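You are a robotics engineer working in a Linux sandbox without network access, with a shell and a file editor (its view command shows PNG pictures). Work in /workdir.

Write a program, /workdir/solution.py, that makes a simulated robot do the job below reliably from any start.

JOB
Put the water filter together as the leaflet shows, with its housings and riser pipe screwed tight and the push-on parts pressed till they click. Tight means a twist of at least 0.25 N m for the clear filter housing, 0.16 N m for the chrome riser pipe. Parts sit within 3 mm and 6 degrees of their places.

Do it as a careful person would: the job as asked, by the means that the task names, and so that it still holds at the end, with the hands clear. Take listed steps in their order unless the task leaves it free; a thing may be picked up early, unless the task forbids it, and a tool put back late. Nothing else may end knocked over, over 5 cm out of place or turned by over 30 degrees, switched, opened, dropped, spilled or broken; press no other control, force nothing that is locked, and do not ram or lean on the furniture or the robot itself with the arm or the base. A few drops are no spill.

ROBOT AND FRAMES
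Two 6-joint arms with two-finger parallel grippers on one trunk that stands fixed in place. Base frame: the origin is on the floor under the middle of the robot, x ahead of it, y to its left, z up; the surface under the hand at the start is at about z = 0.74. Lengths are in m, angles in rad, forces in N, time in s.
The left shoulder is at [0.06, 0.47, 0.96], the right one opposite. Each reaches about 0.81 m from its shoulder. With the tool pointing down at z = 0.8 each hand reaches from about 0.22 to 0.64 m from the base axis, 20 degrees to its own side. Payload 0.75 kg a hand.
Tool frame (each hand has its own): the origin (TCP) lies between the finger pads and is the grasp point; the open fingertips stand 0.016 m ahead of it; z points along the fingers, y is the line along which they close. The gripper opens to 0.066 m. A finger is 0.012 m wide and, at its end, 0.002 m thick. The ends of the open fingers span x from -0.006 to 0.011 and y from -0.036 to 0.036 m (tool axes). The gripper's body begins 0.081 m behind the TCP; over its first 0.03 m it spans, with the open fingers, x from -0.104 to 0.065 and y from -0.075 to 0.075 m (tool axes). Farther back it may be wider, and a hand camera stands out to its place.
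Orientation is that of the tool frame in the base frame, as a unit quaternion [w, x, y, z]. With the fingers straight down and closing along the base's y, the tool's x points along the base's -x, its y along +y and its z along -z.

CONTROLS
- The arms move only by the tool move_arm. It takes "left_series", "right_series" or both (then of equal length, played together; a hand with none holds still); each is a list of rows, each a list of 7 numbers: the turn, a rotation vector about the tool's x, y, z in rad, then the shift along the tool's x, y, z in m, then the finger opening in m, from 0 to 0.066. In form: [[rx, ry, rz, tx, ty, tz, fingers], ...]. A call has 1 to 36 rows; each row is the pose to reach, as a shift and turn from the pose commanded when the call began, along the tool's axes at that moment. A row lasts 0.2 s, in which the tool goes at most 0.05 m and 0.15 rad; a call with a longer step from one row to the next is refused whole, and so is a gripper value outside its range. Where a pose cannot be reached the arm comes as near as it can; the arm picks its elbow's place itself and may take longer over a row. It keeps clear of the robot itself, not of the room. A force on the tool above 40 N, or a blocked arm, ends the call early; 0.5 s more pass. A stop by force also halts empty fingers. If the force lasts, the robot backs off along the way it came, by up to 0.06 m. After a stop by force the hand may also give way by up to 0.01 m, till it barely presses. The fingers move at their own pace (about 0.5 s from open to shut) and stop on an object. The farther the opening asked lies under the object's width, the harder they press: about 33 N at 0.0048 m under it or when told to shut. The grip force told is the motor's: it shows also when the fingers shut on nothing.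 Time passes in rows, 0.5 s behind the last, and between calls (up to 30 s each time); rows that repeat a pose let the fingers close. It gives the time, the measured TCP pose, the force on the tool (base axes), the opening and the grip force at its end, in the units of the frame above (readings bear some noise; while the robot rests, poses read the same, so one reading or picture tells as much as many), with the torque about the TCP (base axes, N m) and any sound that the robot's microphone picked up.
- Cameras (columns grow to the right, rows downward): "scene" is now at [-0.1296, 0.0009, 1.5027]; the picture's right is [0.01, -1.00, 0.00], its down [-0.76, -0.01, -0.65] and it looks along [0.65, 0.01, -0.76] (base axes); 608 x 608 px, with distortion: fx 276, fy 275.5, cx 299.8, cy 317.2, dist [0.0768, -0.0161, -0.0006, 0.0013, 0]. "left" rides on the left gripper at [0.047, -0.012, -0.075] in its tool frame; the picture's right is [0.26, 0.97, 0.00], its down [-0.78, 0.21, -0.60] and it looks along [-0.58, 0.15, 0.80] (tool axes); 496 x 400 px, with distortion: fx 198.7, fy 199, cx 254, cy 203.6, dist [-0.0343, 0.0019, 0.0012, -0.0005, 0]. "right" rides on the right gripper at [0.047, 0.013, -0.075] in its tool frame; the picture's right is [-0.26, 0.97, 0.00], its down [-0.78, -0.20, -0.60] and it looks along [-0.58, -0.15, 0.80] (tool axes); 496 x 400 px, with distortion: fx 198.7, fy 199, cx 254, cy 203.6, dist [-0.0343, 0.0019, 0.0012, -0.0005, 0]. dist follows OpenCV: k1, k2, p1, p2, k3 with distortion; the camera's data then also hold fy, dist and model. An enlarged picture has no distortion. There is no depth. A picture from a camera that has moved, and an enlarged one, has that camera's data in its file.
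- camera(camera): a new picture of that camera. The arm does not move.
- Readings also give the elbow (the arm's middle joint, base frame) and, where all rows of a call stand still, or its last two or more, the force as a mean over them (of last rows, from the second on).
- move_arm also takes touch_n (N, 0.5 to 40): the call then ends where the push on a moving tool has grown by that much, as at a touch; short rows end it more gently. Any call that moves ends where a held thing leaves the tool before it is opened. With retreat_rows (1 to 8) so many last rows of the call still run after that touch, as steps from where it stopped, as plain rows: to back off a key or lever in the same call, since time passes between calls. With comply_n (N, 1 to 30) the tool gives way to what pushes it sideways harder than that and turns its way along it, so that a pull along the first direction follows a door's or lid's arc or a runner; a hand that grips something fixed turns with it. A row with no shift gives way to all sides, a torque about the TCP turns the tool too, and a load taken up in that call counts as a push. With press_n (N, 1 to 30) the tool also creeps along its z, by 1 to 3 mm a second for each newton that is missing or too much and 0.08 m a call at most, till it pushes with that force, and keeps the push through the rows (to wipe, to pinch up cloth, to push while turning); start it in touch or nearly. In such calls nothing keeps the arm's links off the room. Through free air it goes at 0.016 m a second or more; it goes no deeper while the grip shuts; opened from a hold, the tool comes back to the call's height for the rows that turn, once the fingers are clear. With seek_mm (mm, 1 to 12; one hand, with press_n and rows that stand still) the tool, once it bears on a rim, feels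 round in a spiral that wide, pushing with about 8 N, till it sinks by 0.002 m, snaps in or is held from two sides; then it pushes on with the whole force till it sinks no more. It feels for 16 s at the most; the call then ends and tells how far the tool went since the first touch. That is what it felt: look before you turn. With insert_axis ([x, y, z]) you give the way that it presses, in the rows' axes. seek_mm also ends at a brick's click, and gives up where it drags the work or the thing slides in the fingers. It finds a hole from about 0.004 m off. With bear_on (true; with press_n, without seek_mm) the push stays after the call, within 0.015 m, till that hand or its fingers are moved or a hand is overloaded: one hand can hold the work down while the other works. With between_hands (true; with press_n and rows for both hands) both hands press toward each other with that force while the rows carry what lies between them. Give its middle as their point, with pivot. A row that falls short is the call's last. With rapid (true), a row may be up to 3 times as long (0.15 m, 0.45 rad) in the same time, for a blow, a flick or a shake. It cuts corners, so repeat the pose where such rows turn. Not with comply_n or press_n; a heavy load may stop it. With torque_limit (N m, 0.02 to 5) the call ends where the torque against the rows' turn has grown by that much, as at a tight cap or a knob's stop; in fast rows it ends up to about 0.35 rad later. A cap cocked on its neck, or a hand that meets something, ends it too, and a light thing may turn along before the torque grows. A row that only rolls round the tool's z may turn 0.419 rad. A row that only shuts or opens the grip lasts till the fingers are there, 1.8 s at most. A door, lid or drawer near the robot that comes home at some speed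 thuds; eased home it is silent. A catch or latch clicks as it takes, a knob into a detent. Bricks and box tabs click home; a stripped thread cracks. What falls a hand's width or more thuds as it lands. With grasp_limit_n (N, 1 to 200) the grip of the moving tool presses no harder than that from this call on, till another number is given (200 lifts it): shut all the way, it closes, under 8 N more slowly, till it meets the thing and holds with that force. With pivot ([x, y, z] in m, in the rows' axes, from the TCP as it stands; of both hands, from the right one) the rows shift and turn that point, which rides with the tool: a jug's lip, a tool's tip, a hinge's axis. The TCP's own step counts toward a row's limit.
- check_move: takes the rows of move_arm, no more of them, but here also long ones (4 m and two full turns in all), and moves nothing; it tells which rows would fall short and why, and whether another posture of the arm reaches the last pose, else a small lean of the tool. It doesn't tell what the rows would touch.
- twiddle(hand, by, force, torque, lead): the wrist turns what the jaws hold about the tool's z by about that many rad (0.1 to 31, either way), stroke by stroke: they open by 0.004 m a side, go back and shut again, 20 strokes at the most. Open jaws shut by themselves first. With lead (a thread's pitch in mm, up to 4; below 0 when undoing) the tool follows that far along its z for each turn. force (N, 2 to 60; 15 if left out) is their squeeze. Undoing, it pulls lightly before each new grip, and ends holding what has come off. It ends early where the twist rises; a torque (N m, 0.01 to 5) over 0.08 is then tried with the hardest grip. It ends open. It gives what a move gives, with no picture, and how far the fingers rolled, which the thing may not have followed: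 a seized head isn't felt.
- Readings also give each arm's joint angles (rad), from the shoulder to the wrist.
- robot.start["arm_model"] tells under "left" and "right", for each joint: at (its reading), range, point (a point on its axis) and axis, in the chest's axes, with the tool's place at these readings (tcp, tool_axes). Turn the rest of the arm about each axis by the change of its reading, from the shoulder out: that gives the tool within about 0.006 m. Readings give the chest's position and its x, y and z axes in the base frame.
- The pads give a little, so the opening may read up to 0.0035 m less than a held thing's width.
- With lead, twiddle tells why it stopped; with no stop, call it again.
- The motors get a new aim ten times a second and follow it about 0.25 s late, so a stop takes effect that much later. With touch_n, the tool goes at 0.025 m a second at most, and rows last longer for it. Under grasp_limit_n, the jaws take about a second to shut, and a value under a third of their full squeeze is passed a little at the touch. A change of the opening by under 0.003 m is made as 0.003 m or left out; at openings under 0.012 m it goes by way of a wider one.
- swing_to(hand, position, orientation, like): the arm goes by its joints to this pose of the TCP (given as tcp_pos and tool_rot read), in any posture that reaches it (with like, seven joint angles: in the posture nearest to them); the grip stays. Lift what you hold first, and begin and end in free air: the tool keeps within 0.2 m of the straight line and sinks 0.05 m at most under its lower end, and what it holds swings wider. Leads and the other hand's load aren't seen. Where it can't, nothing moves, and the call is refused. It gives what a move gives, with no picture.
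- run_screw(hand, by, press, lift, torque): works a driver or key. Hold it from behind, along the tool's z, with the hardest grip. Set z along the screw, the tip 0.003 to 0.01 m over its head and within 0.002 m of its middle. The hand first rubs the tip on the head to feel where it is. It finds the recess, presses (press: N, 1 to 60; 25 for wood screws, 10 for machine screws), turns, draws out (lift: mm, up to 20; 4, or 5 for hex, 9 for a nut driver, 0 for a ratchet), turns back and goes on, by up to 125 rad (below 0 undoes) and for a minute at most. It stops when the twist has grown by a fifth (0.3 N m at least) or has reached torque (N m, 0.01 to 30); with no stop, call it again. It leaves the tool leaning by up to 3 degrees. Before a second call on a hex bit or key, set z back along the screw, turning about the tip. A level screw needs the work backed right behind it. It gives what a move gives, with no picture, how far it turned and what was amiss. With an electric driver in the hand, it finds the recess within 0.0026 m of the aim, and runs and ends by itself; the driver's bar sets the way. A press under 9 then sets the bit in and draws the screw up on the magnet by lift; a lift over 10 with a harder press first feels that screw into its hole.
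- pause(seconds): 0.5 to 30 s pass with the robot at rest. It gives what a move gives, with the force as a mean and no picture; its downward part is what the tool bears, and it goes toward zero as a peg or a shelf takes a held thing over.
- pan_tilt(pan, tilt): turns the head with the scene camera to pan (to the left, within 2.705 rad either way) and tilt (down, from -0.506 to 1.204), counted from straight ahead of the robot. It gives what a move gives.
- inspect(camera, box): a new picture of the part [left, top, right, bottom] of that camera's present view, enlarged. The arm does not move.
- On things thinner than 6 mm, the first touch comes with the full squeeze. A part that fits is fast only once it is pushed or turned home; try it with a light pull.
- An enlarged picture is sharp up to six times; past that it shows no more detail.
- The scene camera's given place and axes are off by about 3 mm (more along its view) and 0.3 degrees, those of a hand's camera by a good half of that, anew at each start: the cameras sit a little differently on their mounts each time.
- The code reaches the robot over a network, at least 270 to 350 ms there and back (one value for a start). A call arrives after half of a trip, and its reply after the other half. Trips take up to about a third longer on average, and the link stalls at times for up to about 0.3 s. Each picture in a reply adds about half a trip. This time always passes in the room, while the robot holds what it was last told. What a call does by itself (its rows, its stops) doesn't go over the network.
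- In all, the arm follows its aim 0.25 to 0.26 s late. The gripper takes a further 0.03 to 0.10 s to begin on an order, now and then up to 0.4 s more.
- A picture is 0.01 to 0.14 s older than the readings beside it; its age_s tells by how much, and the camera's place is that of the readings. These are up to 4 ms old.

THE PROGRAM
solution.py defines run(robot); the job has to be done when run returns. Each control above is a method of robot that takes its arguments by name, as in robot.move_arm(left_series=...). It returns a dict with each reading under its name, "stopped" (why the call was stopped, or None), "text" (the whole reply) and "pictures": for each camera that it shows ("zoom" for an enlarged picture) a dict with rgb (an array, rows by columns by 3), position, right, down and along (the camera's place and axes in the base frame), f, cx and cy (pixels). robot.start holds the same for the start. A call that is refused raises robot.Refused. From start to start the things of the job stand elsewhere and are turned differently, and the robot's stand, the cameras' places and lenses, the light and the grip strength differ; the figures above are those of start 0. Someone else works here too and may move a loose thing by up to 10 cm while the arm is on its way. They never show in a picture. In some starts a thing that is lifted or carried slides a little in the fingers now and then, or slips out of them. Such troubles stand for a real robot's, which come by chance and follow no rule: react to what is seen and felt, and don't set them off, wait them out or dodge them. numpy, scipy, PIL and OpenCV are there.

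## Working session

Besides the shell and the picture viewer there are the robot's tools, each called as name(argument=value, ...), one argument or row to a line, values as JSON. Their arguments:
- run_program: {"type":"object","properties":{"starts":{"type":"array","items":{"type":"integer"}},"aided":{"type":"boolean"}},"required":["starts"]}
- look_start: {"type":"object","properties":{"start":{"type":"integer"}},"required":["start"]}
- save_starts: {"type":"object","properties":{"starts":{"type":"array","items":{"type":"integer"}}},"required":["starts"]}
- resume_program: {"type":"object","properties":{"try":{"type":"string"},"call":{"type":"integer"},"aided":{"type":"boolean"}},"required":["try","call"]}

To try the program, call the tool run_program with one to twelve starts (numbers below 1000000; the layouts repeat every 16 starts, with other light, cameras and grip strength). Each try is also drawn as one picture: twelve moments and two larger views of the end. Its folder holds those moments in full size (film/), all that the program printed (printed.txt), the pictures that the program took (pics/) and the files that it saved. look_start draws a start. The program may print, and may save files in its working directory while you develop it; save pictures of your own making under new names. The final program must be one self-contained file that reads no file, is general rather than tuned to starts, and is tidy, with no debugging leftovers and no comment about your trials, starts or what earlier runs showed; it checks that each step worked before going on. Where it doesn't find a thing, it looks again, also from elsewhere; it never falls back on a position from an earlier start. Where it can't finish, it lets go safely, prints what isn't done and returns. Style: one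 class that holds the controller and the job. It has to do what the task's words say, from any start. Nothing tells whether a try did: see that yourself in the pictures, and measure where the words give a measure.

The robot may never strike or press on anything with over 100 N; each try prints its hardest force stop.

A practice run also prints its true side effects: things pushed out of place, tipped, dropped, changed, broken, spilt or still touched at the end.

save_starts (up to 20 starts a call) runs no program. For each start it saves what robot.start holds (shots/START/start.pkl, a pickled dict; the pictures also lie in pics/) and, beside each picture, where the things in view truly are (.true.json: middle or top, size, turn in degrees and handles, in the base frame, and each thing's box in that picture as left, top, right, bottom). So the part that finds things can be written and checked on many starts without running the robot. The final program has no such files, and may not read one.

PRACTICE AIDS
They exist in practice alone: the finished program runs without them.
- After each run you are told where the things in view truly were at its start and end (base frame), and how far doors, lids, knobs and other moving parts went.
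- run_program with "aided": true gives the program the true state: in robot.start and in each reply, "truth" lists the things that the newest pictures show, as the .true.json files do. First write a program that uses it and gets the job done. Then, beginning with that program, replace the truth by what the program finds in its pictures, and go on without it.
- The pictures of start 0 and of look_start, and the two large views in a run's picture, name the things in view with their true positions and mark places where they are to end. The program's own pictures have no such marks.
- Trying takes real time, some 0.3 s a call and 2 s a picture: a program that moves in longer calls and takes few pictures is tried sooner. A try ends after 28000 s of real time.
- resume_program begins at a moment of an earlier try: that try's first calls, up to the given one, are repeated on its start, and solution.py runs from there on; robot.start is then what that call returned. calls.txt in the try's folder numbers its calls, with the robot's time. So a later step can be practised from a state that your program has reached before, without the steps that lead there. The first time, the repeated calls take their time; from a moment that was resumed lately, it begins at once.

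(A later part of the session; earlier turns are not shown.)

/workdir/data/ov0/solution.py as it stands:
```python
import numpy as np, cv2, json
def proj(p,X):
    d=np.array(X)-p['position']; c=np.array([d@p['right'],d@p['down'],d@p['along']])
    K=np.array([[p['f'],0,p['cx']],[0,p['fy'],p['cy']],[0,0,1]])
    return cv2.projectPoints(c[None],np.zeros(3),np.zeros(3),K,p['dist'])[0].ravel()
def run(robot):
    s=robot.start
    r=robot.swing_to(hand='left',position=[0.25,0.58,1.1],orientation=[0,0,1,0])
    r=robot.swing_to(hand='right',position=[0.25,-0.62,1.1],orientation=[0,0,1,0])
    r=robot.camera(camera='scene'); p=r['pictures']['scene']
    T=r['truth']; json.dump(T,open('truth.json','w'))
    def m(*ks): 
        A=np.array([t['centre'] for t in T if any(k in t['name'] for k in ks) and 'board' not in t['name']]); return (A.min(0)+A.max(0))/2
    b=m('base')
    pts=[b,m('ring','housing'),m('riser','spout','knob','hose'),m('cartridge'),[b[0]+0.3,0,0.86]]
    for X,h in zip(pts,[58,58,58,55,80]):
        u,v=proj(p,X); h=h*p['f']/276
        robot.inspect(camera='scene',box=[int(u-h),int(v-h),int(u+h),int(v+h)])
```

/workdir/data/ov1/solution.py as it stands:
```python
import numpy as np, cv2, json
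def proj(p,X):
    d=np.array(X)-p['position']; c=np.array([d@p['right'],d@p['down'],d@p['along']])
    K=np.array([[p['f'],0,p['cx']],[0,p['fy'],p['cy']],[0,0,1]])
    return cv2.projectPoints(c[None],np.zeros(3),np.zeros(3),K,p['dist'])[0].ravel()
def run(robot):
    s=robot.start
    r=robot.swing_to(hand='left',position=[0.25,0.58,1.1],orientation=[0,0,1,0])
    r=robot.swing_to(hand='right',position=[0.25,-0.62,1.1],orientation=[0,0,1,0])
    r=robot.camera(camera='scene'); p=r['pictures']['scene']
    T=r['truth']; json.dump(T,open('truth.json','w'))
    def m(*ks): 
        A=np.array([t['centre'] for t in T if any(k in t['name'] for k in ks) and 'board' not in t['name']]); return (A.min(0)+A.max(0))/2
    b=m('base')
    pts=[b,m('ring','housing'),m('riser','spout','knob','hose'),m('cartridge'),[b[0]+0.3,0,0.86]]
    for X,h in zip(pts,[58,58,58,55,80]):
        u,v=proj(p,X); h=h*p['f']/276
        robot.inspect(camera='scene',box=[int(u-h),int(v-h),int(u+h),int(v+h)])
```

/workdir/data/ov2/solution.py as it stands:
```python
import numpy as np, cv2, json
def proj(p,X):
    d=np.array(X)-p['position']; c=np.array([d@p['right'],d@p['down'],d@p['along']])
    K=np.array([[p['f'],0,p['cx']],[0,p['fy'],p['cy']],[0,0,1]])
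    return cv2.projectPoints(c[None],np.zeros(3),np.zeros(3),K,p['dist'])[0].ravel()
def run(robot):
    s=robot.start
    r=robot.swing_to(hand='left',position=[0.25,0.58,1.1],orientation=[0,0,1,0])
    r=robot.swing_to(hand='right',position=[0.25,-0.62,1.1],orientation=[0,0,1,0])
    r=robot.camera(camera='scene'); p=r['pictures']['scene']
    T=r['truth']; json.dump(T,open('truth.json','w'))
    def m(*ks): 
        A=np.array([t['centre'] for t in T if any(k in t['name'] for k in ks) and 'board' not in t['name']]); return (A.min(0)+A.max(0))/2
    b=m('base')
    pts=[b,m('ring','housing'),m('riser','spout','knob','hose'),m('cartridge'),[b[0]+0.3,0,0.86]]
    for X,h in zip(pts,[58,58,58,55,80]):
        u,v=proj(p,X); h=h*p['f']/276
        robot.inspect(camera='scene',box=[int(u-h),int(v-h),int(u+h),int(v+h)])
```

```bash
cd /workdir && wc -l prog/*.py solution.py && cat build.sh && grep -n "def " prog/f_job.py
```

```text
   245 prog/a_geometry.py
   156 prog/b_shapes.py
   199 prog/c_vision.py
   222 prog/d_survey.py
   131 prog/e_grasps.py
   948 prog/f_job.py
   164 prog/z_dev.py
  1860 solution.py
  3925 total
#!/bin/bash
# build.sh dev '{"until":"white"}' | build.sh final
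cd /workdir
if [ "$1" = dev ]; then
  echo "${2:-{\}}" > cfg.json
  (echo "import os; os.environ['OMP_NUM_THREADS']=os.environ['OPENBLAS_NUM_THREADS']='1'"; cat prog/[a-f]_*.py prog/z_dev.py) > solution.py
else cat prog/[a-f]_*.py > solution.py; fi
python3 -m py_compile solution.py
6:    def __init__(self, robot):
23:    def note(self, reading):
31:    def base(self, state=None):
35:    def tool(self, hand, q=None, state=None):
40:    def joints(self, hand, T):
45:    def camera_pose(self, view, state):
51:    def things(self, *without):
60:    def loose(self, kind=None):
65:    def resync(self, hand):
78:    def drive(self, hand, commands, **options):
94:    def follow(self, hand, path, learn=0.0):
106:    def move(self, hand, T, step=0.015, learn=0.0):
109:    def settle(self, hand, T, tolerance, tries=4, tip=np.zeros(3)):
119:    def pushing(self, hand, T, force):
126:    def press(self, hand, T, newtons):
130:    def relax(self, hand):
134:    def grip(self, hand, opening, squeeze=200):
138:    def grips(self, hand, width):
141:    def backed(self, hand, tools, distance=STANDOFF):
147:    def close_in(self, hand, T):
155:    def creep(self, hand, rise):
164:    def let_go(self, hand, width):
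171:    def route(self, hand, goal):
180:        def rising(q, level):
199:    def travel(self, hand, T, give_way=True):
209:    def park(self, hand):
214:    def effort(self, hand, tools, widths, maps, rise=0.0):
231:    def present_view(self, camera):
240:    def picture(self, camera, point, size):
254:    def screen(self, views, *without):
266:    def sight(self, view):
285:    def views_of_seat(self, point, size):
297:    def faces(self, hand, point, border):
302:    def look(self, hand, point, distance, turns=(-0.5, 0, 0.5), leans=(0.3, 0.6, 0.9), rolls=(0, PI)):
319:    def calibrate(self, hand):
334:    def paints_of(self, view):
349:    def survey_table(self):
372:    def shift_base(self, T, doubt):
376:    def doubt_base(self, shift):
379:    def examine(self, part, view, paints, seed, closely):
393:    def find(self, part, view, paints):
406:    def survey(self, plan):
426:    def grasp_costs(self, kind, T, maps, rise=0.05, hands=HANDS):
431:    def seat_costs(self, step, maps):
435:    def rests(self, part, maps, hands):
456:    def plan(self, step, part, detour):
482:    def next_plan(self, steps):
484:        def order(plan):
499:    def take(self, plan):
526:    def measure_load(self, hand, views, slip):
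547:    def put_down(self, hand, rest):
558:    def insert(self, hand, step, spin):
562:        def seat(z):
565:        def hover(z, tolerance, tries):
588:    def lower(self, hand, step, seat):
605:    def push_home(self, step):
634:    def plan_strokes(self, part, how):
653:    def twist(self, hand):
658:    def reach_round(self, part, how):
662:        def tools(turned):
673:    def rethread(self, step):
687:    def turn(self, step, how, angle):
719:    def seat_of(self, step, z):
734:    def check(self, step, z):
740:    def screw(self, step):
751:    def secure(self, step):
771:    def reach_cost(self, bases):
784:    def plan_drag(self):
809:    def plan_boss_grip(self, end, angle):
821:    def drag(self, end, angle, hand, grasp):
845:    def advance(self, steps):
864:    def free_hands(self):
872:    def review(self, step):
887:    def recover(self):
897:    def set_aside(self, hand):
906:    def prepare(self):
914:    def run(self):
936:    def finish(self):
947:def run(robot):
```

```bash
cd /workdir && cat prog/f_job.py | sed -n 1,420p
```

```text
class FilterJob:
    """Controller and job. A step that goes wrong raises RuntimeError; it is then cleared up and tried again."""

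    def __init__(self, robot):
        self.robot, self.reading, self.snapped = robot, None, False
        self.lenses = {camera: as_view(picture) for camera, picture in robot.start["pictures"].items()}
        self.state, self.cov = np.zeros(len(DOUBT)), np.diag(DOUBT ** 2)
        self.arms = {hand: SimpleNamespace(q=None, command=None, bias=np.zeros(6), opening=WIDE, load=None, halted=False,
                                           unlucky=[], white=None) for hand in HANDS}
        self.note(robot.start)
        for hand, arm in self.arms.items():
            arm.mount = inv(forward(hand, arm.q)) @ self.lenses[hand].told
        self.steps = [[SimpleNamespace(**vars(step), part=None, turned=0, fast=False, done=False) for step in group]
                      for group in LEAFLET_STEPS]
        self.parts = [SimpleNamespace(kind=step.kind, shape=SHAPES[step.kind], pose=None, seat=None, last=None, missed=[])
                      for group in self.steps for step in group]
        self.props, self.assembly, self.built_in, self.front, self.drags = [], BASE, [], DECK[0], 0

    # ------------------------------------------------------------ what is known

    def note(self, reading):
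        self.reading = reading
        self.snapped |= "snap" in str(reading.get("heard"))
        for hand, arm in self.arms.items():
            q = np.delete(reading[hand + "_joint angles"], 2)
            J, miss = jacobian(hand, q)[3:], reading[hand + "_tcp_pos"] - forward(hand, q)[:3, 3]
            arm.q = q + J.T @ np.linalg.solve(J @ J.T + 0.035 * np.eye(3), miss)

    def base(self, state=None):
        x, y, turn = (self.state if state is None else state)[:3]
        return at(x, y, TABLE) @ rz(turn)

    def tool(self, hand, q=None, state=None):
        """Where the tool truly is at these joint readings."""
        error = (self.state if state is None else state)[SLOTS[hand]]
        return at(*error[12:]) @ forward(hand, (self.arms[hand].q if q is None else q) + error[:6])

    def joints(self, hand, T):
        """The joint readings at which the tool truly has the pose T."""
        error = self.state[SLOTS[hand]]
        return inverse(hand, at(*-error[12:]) @ T) - error[:6]

    def camera_pose(self, view, state):
        error = state[SLOTS[view.camera]]
        if view.camera == "scene":
            return self.lenses["scene"].told @ nudge(error) @ inv(self.lenses["scene"].told) @ view.told
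        return self.tool(view.camera, view.q, state) @ inv(forward(view.camera, view.q)) @ view.told @ nudge(error[6:12])

    def things(self, *without):
        """All that stands on the table, but for these parts (and the base, if BASE is among them)."""
        for part in self.parts:
            if part.seat is not None:
                part.pose = self.base() @ part.seat
        things = self.props + [SimpleNamespace(shape=BASE, pose=self.base())] + self.parts
        return [thing for thing in things
                if thing.pose is not None and not any(other is thing or other is thing.shape for other in without)]

    def loose(self, kind=None):
        return [part for part in self.parts if part.pose is not None and part.seat is None and kind in (None, part.kind)]

    # ------------------------------------------------------------ moving

    def resync(self, hand):
        """Makes the robot's aim known again, by sending the arm to where it is, or else a little higher."""
        arm = self.arms[hand]
        for rise in (0, 0.015, 0.04):
            q = arm.q + np.linalg.pinv(jacobian(hand, arm.q), 0.02) @ [0, 0, 0, rise / 2, 0, rise]
            arm.command, arm.bias = q + slack(hand, q)[0], np.zeros(6)
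            T = forward(hand, arm.command)
            with suppress(self.robot.Refused):
                return self.note(self.robot.swing_to(
                    hand=hand, position=T[:3, 3].tolist(), like=np.insert(arm.command, 2, 0).tolist(),
                    orientation=np.roll(Rotation.from_matrix(T[:3, :3]).as_quat(), 1).tolist()))
        raise RuntimeError(f"the {hand} arm is stuck")

    def drive(self, hand, commands, **options):
        """Plays joint commands as rows of tool poses."""
        arm, stops = self.arms[hand], np.array([self.arms[hand].command, *commands])
        if np.isnan(stops).any():
            raise RuntimeError(f"a pose is out of the {hand} arm's reach")
        counts = strides(forward(hand, stops)).astype(int) + 1
        rows = np.concatenate([np.linspace(a, b, count + 1)[1:] for a, b, count in zip(stops, stops[1:], counts)])
        for batch in np.array_split(rows, (len(rows) + 35) // 36):
            series = size_of(inv(forward(hand, arm.command)) @ forward(hand, batch))
            self.note(self.robot.move_arm(**{hand + "_series": np.insert(series, 6, arm.opening, 1).tolist()}, **options))
            arm.command, stopped = batch[-1], self.reading["stopped"]
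            arm.halted = bool(stopped)
            if stopped or "out of reach" in self.reading["text"]:
                self.resync(hand)
                raise RuntimeError(stopped or f"the {hand} arm fell short")

    def follow(self, hand, path, learn=0.0):
        """Takes the joints along a path, leading each by its sag, its friction and what earlier misses taught."""
        arm, commands = self.arms[hand], []
        sag, friction = slack(hand, arm.q)
        side = np.clip((arm.command - arm.q - sag - arm.bias) / friction, -1, 1)
        for before, q in zip([arm.q, *path], path):
            side = np.clip(side + (q - before) / 0.0006, -1, 1)
            sag, friction = slack(hand, q)
            commands.append(q + sag + arm.bias + side * friction)
        self.drive(hand, commands)
        arm.bias = np.clip(arm.bias + learn * (path[-1] - arm.q), -0.008, 0.008)

    def move(self, hand, T, step=0.015, learn=0.0):
        self.follow(hand, self.joints(hand, between(self.tool(hand), T, step)), learn)

    def settle(self, hand, T, tolerance, tries=4, tip=np.zeros(3)):
        """Moves in free air until the readings agree with the pose, at this point of the tool's frame."""
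        for _ in range(tries):
            miss = apply(self.tool(hand), tip) - apply(T, tip)
            if norm(miss * [1, 1, 0.5]) < tolerance and norm(size_of(inv(T) @ self.tool(hand))[:3]) < 20 * tolerance:
                break
            if abs(self.arms[hand].bias).max() > 0.0075:
                self.resync(hand)
            self.move(hand, T, learn=0.3)

    def pushing(self, hand, T, force):
        """The joint command with which the tool, held at the pose T, exerts this force."""
        q = self.joints(hand, T)
        J, (sag, friction) = jacobian(hand, q), slack(hand, q)
        side = np.clip(3 * np.linalg.solve(J, np.r_[0, 0, 0, unit(force)]), -1, 1)
        return q + sag + self.arms[hand].bias + side * friction + J[3:].T @ force / STIFFNESS

    def press(self, hand, T, newtons):
        command = self.pushing(hand, T, -newtons * UP)
        self.drive(hand, [*np.linspace(self.arms[hand].command, command, 5)[1:], command])

    def relax(self, hand):
        arm = self.arms[hand]
        self.drive(hand, np.linspace(arm.command, arm.q + slack(hand, arm.q)[0] + arm.bias, 3)[1:])

    def grip(self, hand, opening, squeeze=200):
        self.arms[hand].opening = min(opening, WIDE)
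        self.drive(hand, [self.arms[hand].command], grasp_limit_n=squeeze)

    def grips(self, hand, width):
        return max(width - 0.005, 0.0008) < self.reading[hand + "_opening"] < width + 0.003

    def backed(self, hand, tools, distance=STANDOFF):
        """Tool poses drawn back along the tool, or rather upward where that would straighten the wrist or meet the deck."""
        back = tools @ at(z=-STANDOFF)
        upward = ~(self.joints(hand, back)[..., 4] > 0.3) | (depth_in(ROBOT_RELIEF, apply(back, BODY)) > 0)
        return at(*np.moveaxis(distance * unit(3 * upward[..., None] * UP - tools[..., :3, 2]), -1, 0)) @ tools

    def close_in(self, hand, T):
        """Moves on to a grasp, but no deeper once the fingertips bear on what the part lies on."""
        self.move(hand, self.backed(hand, T, 0.009), 0.008)
        bearing_on = self.reading[hand + "_ft_force"][2] + 10
        for distance in (0.0045, 0.002, 0):
            if self.reading[hand + "_ft_force"][2] < bearing_on:
                self.move(hand, self.backed(hand, T, distance))

    def creep(self, hand, rise):
        """Moves up or down with a light force, by about rise or till the tool gets no farther. Gives how far it got."""
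        T, way, gone, gained = self.tool(hand), np.sign(rise), 0.0, np.inf
        while gone < abs(rise) and gained > 0.0015:
            self.press(hand, at(z=way * (gone + 0.003)) @ T, -3 * way)
            gained = way * (self.tool(hand) - T)[2, 3] - gone
            gone += gained
        return gone

    def let_go(self, hand, width):
        """Opens the fingers and draws them back."""
        self.relax(hand)
        self.grip(hand, width + PLAY)
        self.arms[hand].load = None
        self.move(hand, self.backed(hand, self.tool(hand)))

    def route(self, hand, goal):
        """Joint angles that lead up, across and down to the goal, over the things on the table."""
        arm = self.arms[hand]
        points = np.r_[BODY, fingers_at(max(arm.opening - PLAY, 0))[::5]]
        if arm.load:
            points = np.r_[points, apply(inv(arm.load.grasp), arm.load.part.shape.hull[::4])]
        heights = widened(relief(self.things()), 0.028)
        roomy, best = np.maximum(heights + 0.025, CRUISE), (np.inf, None)

        def rising(q, level):
            T = self.tool(hand, q)
            ladder = self.joints(hand, at(z=np.arange(0.025, level - apply(T, points)[:, 2].min() + 0.02, 0.025)) @ T)
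            return [q, *ladder[np.cumsum(strain(ladder)) < np.inf]]

        for level, arch in product((0, CRUISE, 0.89, 0.92, 0.95), (0, 0.12, 0.3)):
            up, down = rising(arm.q, level), rising(goal, level)
            share = np.linspace(0, 1, 40)[:, None]
            across = up[-1] + share * (down[-1] - up[-1]) - arch * np.sqrt(4 * share * (1 - share)) * np.eye(6)[1]
            tools = self.tool(hand, across)
            swept = np.concatenate([apply(tools, points), apply(links(hand, across)[1], FOREARM)], 1)
            depth = over(depth_in(roomy, swept)) + 10 * over(depth_in(heights, swept))
            cost = 1000 * depth[1:] @ norm(np.diff(swept[..., :2], axis=0)).max(1) + 0.08 * len(up + down) + 3 * arch
            if cost < best[0]:
                gone = np.r_[0, np.cumsum(strides(tools))]
                marks = np.linspace(0, gone[-1], int(gone[-1] * 1.15) + 3)[1:]
                best = (cost, [*up[1:], *np.transpose([np.interp(marks, gone, joint) for joint in across.T]), *down[-2::-1]])
        return np.array(best[1])

    def travel(self, hand, T, give_way=True):
        goal, other = self.joints(hand, T), OTHER[hand]
        if np.isnan(goal).any():
            raise RuntimeError(f"a pose is out of the {hand} arm's reach")
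        path = self.route(hand, goal)
        if give_way and norm(skeleton(hand, path)[:, :, None] - skeleton(other, self.arms[other].q)).min() < 0.13:
            self.park(other)
        self.arms[hand].bias = np.zeros(6)
        self.follow(hand, path)

    def park(self, hand):
        T = at(0.27, -0.6 * SIDE[hand], 1.1) @ aim(-0.3 * SIDE[hand], 0)
        if norm(self.tool(hand)[:3, 3] - T[:3, 3]) > 0.04:
            self.travel(hand, T, give_way=False)

    def effort(self, hand, tools, widths, maps, rise=0.0):
        """The cost of each tool pose, from which the arm must also be able to draw back, and to rise by so much."""
        q = self.joints(hand, tools)
        lean = np.arccos(np.clip(-tools[..., 2, 2], -1, 1))
        off_deck = (tools[..., 0, 3] > DECK[0] + 0.06) | (tools[..., 2, 3] > 0.9)
        cost = np.where((lean < 1.42) & off_deck, strain(q) + 2 * over(lean - 0.9), np.inf)
        for T in self.arms[hand].unlucky:
            cost += 1.2 * ((norm((tools - T)[..., :3, 3]) < 0.09) & (norm((tools - T)[..., :3, :3]).max(-1) < 0.35))
        fine = cost < 8
        for others in [self.backed(hand, tools[fine])] + [at(z=rise) @ tools[fine]] * (rise > 0):
            cost[fine] += 0.3 * strain(self.joints(hand, others))
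        fine = cost < 8
        cost[fine] += crowding(maps, hand, q[fine], tools[fine], np.broadcast_to(widths, cost.shape)[fine])
        return np.where(fine, cost, np.inf)

    # ------------------------------------------------------------ looking

    def present_view(self, camera):
        """A camera's lens at its present pose."""
        view = SimpleNamespace(**vars(self.lenses[camera]), camera=camera)
        if camera != "scene":
            view.q = self.arms[camera].q
            view.told = forward(camera, view.q) @ self.arms[camera].mount
        view.pose = self.camera_pose(view, self.state)
        return view

    def picture(self, camera, point, size):
        """An enlarged picture of so many metres round a point."""
        whole = self.present_view(camera)
        frame = np.array(whole.rgb.shape[1::-1])
        half = np.minimum(max(size / 2 * scale_at(whole, point), frame[0] / 12), frame / 2)
        middle = np.clip(project(whole, point), half, frame - half)
        box = np.r_[middle - half, middle + half].astype(int).tolist()
        view = as_view(self.robot.inspect(camera=camera, box=box)["pictures"]["zoom"])
        view.camera, view.play = camera, 0.0015
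        if camera in HANDS:
            view.q = self.arms[camera].q = inverse(camera, view.told @ inv(self.arms[camera].mount))
        view.pose = self.camera_pose(view, self.state)
        return view

    def screen(self, views, *without):
        """Tells the views what stands in their way."""
        heights, arms, loads = relief(self.things(*without)), [], []
        for hand, arm in self.arms.items():
            frames = links(hand, arm.q + self.state[SLOTS[hand]][:6])
            arms.append(((*frames[:3], self.tool(hand)), self.reading[hand + "_opening"]))
            if arm.load and not any(arm.load.part is other for other in without):
                loads.append(SimpleNamespace(shape=arm.load.part.shape, pose=self.tool(hand) @ inv(arm.load.grasp)))
        for view in views:
            view.hides = blocker(view.pose[:3, 3], heights, arms, loads)
        return views

    def sight(self, view):
        """Finds the base in a picture, and learns from it where the base, the camera and its arm truly are."""
        self.cov += np.diag(DRIFT ** 2)
        view.pose, view.play, view.on_base, base = self.camera_pose(view, self.state), 1e-5, None, self.base()
        self.screen([view], BASE, *self.built_in)
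        centre = apply(base, self.assembly.centre)
        H = np.transpose([size_of(about(-centre, view.pose @ inv(self.camera_pose(view, state)) @ self.base(state) @ inv(base)))
                          for state in self.state + 1e-6 * np.eye(len(DOUBT))]) / 1e-6
        spread = H @ self.cov @ H.T
        found = track([view], self.assembly, base, 3 * spread + resting_prior(0.001, 0.001, 0.003, 0.003))
        if found.quality < 0.27 or found.count < 25:
            return False
        total = spread + 4 * found.cov + resting_prior(0.0002, 0.0002, 0.001, 0.001)
        total *= max(1.0, found.offset @ inv(total) @ found.offset / 25)
        gain = self.cov @ H.T @ inv(total)
        self.state, self.cov = self.state + gain @ found.offset, self.cov - gain @ total @ gain.T
        view.on_base = inv(found.pose) @ view.pose
        return True

    def views_of_seat(self, point, size):
        """Pictures from all the cameras that face a point of the base, each placed by the base that it shows."""
        views = [self.picture(camera, point, size) for camera in ("scene", *HANDS)
                 if camera == "scene" or self.faces(camera, point, 0)]
        if not any([self.sight(view) for view in views]):
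            raise RuntimeError("the base isn't where it was")
        for view in views:
            placed = view.on_base is not None
            view.pose = self.base() @ view.on_base if placed else self.camera_pose(view, self.state)
            view.play = 0.00015 if placed else 0.0015
        return views

    def faces(self, hand, point, border):
        view = self.present_view(hand)
        u, v = project(view, point) / view.rgb.shape[1::-1]
        return 0 < apply(inv(view.pose), point)[2] < 0.55 and border < u < 1 - border and border < v < 1 - 7 * border

    def look(self, hand, point, distance, turns=(-0.5, 0, 0.5), leans=(0.3, 0.6, 0.9), rolls=(0, PI)):
        """Points a hand's camera at a point, from the easiest of these directions that has a free view."""
        arm, maps = self.arms[hand], obstacles(self.things())
        turn, lean, roll, farther = grid(turns, leans, rolls, (1, 1.2, 1.45, 1.8)).T
        spot = apply(arm.mount, distance * farther[:, None] * unit(np.array([0, -0.55, 1])))
        tools = at(*point) @ aim(bearing(point - SHOULDER[hand]) + turn, lean, roll) @ at(*-spot.T)
        cost = self.effort(hand, tools, WIDE, maps) + 3 * farther + 100 * over(0.9 - apply(tools, FINGERS)[..., 2].min(1))
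        scene = unit(self.lenses["scene"].told[:3, 3] - point)
        for k in np.flatnonzero(cost < np.inf):
            eye, q = apply(tools[k], arm.mount[:3, 3]), self.joints(hand, tools[k])
            cost[k] += 3 * blocker(eye, maps[6], [], [])(point[None] + 0.045 * unit(eye - point))[0]
            cost[k] += 0.2 * abs(q - arm.q).max() + 30 * over(0.11 - norm(np.cross(skeleton(hand, q) - point, scene)).min())
        if cost.min() < np.inf:
            arm.opening = WIDE
            self.travel(hand, tools[cost.argmin()])
        return cost.min() < np.inf

    def calibrate(self, hand):
        """Learns the errors of an arm and of its camera, and how white looks to it, from pictures of the base."""
        centre, whites = apply(self.base(), 0.04 * UP), []
        for turn, lean, roll in ((0, 0.3, 0), (0.7, 0.7, 0), (0.5, 0.6, 1.3), (-0.5, 0.6, -1.3), (-0.7, 0.7, 0), (0, 0.8, 2.5)):
            if self.look(hand, centre, 0.2, (turn, turn / 2), (lean, lean + 0.2), (roll,)):
                view = self.picture(hand, centre, 0.6)
                if self.sight(view):
                    whites.append(white_in(view.rgb) / np.median(view.rgb))
        self.park(hand)
        if len(whites) < 3:
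            raise RuntimeError(f"the {hand} hand's camera didn't find the base")
        self.arms[hand].white = np.median(whites, 0)

    # ------------------------------------------------------------ finding things

    def paints_of(self, view):
        """A picture's paints on the free part of the table."""
        if view.camera == "scene":
            paints = paints_in(view.rgb, white_in(view.rgb))
        else:
            rows, columns = view.rgb.shape[:2]
            points = on_level(view, grid(np.linspace(0, rows, 60), np.linspace(0, columns, 60))[:, ::-1], TABLE + 0.03)
            free = (points[:, 0] > self.front - 0.02) & (abs(points[:, :2]) < [0.92, 0.66]).all(1) & ~view.hides(points)
            free = cv2.resize(cv2.erode(np.uint8(free.reshape(60, 60)), np.ones((3, 3))), (columns, rows))
            paints = paints_in(view.rgb, self.arms[view.camera].white * np.median(view.rgb))
            paints = {name: paint * free for name, paint in paints.items()}
        for thing in self.things(GREEN_BOARD, BEIGE_BOARD):
            strike_out(view, paints, thing.shape, thing.pose)
        return paints

    def survey_table(self):
        """Finds the table's edge, the leaflet, the base and the boards. Gives the plan view that shows them."""
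        for hand in HANDS:
            self.park(hand)
        plan = plan_view([self.picture("scene", np.array([x, y, TABLE]), size) for x, y, size in TILES])
        paints = paints_in(plan.rgb, white_in(plan.rgb))
        rows = np.flatnonzero(paints["wood"].mean(1) > 80).max() - 22
        plan.rgb, plan.camera, paints = plan.rgb[:rows], "scene", {name: paint[:rows] for name, paint in paints.items()}
        self.front, self.props = on_level(plan, np.array([0, rows]), TABLE)[0], []
        for thing in (LEAFLET, GREEN_BOARD, BEIGE_BOARD):
            score, T = locate_large(plan, paints, thing, 0.6)
            if score > 0.9:
                self.props.append(SimpleNamespace(shape=thing, pose=T))
                strike_out(plan, paints, thing, T)
        if not self.state.any() or not self.sight(self.picture("scene", self.base()[:3, 3], 0.4)):
            paints = paints_in(plan.rgb, white_in(plan.rgb))
            score, T = locate_large(plan, paints, self.assembly, PI)
            if score < 1.2:
                raise RuntimeError("the base isn't found")
            self.shift_base(T, 0.01)
            self.sight(self.picture("scene", T[:3, 3], 0.4))
        return plan

    def shift_base(self, T, doubt):
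        self.state[:3] = *T[:2, 3], bearing(T[:3, 0])
        self.doubt_base(doubt)

    def doubt_base(self, shift):
        self.cov[:3, :3] += np.diag([shift, shift, 5 * shift]) ** 2

    def examine(self, part, view, paints, seed, closely):
        """Looks with a second camera at a place where a part's paint shows, and fits the part to both pictures."""
        point = on_level(view, seed, TABLE + 0.03)
        camera = nearest_hand(point) if view.camera == "scene" else "scene"
        if camera in HANDS and closely:
            self.look(camera, point, 0.22, turns=(-0.9, 0.9))
        elif camera in HANDS and (not self.faces(camera, point, 0.08)
                                  or self.screen([self.present_view(camera)])[0].hides(point[None])):
            self.look(camera, point, 0.33)
        second = self.screen([self.picture(camera, point, 2 * part.shape.radius + 0.1)])
        score, T = locate([view] + second, paints, part.kind, seed, relief(self.things()))
        refuted = sum(T is not None and norm(apply(T, part.shape.centre) - place) < 0.012 for place in part.missed)
        return SimpleNamespace(score=score, rank=score - 0.3 * refuted, pose=T, seed=seed)

    def find(self, part, view, paints):
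        """Looks for a part at the patches of its paint in the view, and where it was last seen."""
        finds = []
        for seed in patches(view, paints, part.shape, 4) + ([] if part.last is None else [project(view, part.last)]):
            if in_frame(view, seed) and all(find.rank < SURE for find in finds):
                finds.append(self.examine(part, view, paints, seed, False))
        if finds and all(find.rank < SURE for find in finds):
            finds.append(self.examine(part, view, paints, max(finds, key=lambda find: find.rank).seed, True))
        finds = [find for find in finds if find.score > PLAUSIBLE]
        if finds:
            part.pose = max(finds, key=lambda find: find.rank).pose
            strike_out(view, paints, part.shape, part.pose)

    def survey(self, plan):
        """Checks the loose parts that are known, and looks for the others: from above, then from the hands."""
        for part in self.loose():
            found = track(self.screen([plan], part), part.shape, part.pose, resting_prior(0.002, 0.001, 0.01, 0.03))
            if found.quality < 0.3:
                part.pose, part.last = None, apply(part.pose, part.shape.centre)
        plan.hides, paints = None, self.paints_of(plan)
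        missing = sorted((part for part in self.parts if part.pose is None), key=lambda part: list(SHAPES).index(part.kind))
        for part in missing:
            self.find(part, plan, paints)
        for hand, (x, y) in product(HANDS, ((0.45, 0), (0.42, 0.3), (0.65, 0.2), (0.3, 0.1))):
            missing, point = [part for part in missing if part.pose is None], np.array([x, -y * SIDE[hand], TABLE])
            if missing and self.look(hand, point, 0.33, leans=(0.2, 0.5)):
                view = self.screen([self.picture(hand, point, 0.5)])[0]
                paints = self.paints_of(view)
```

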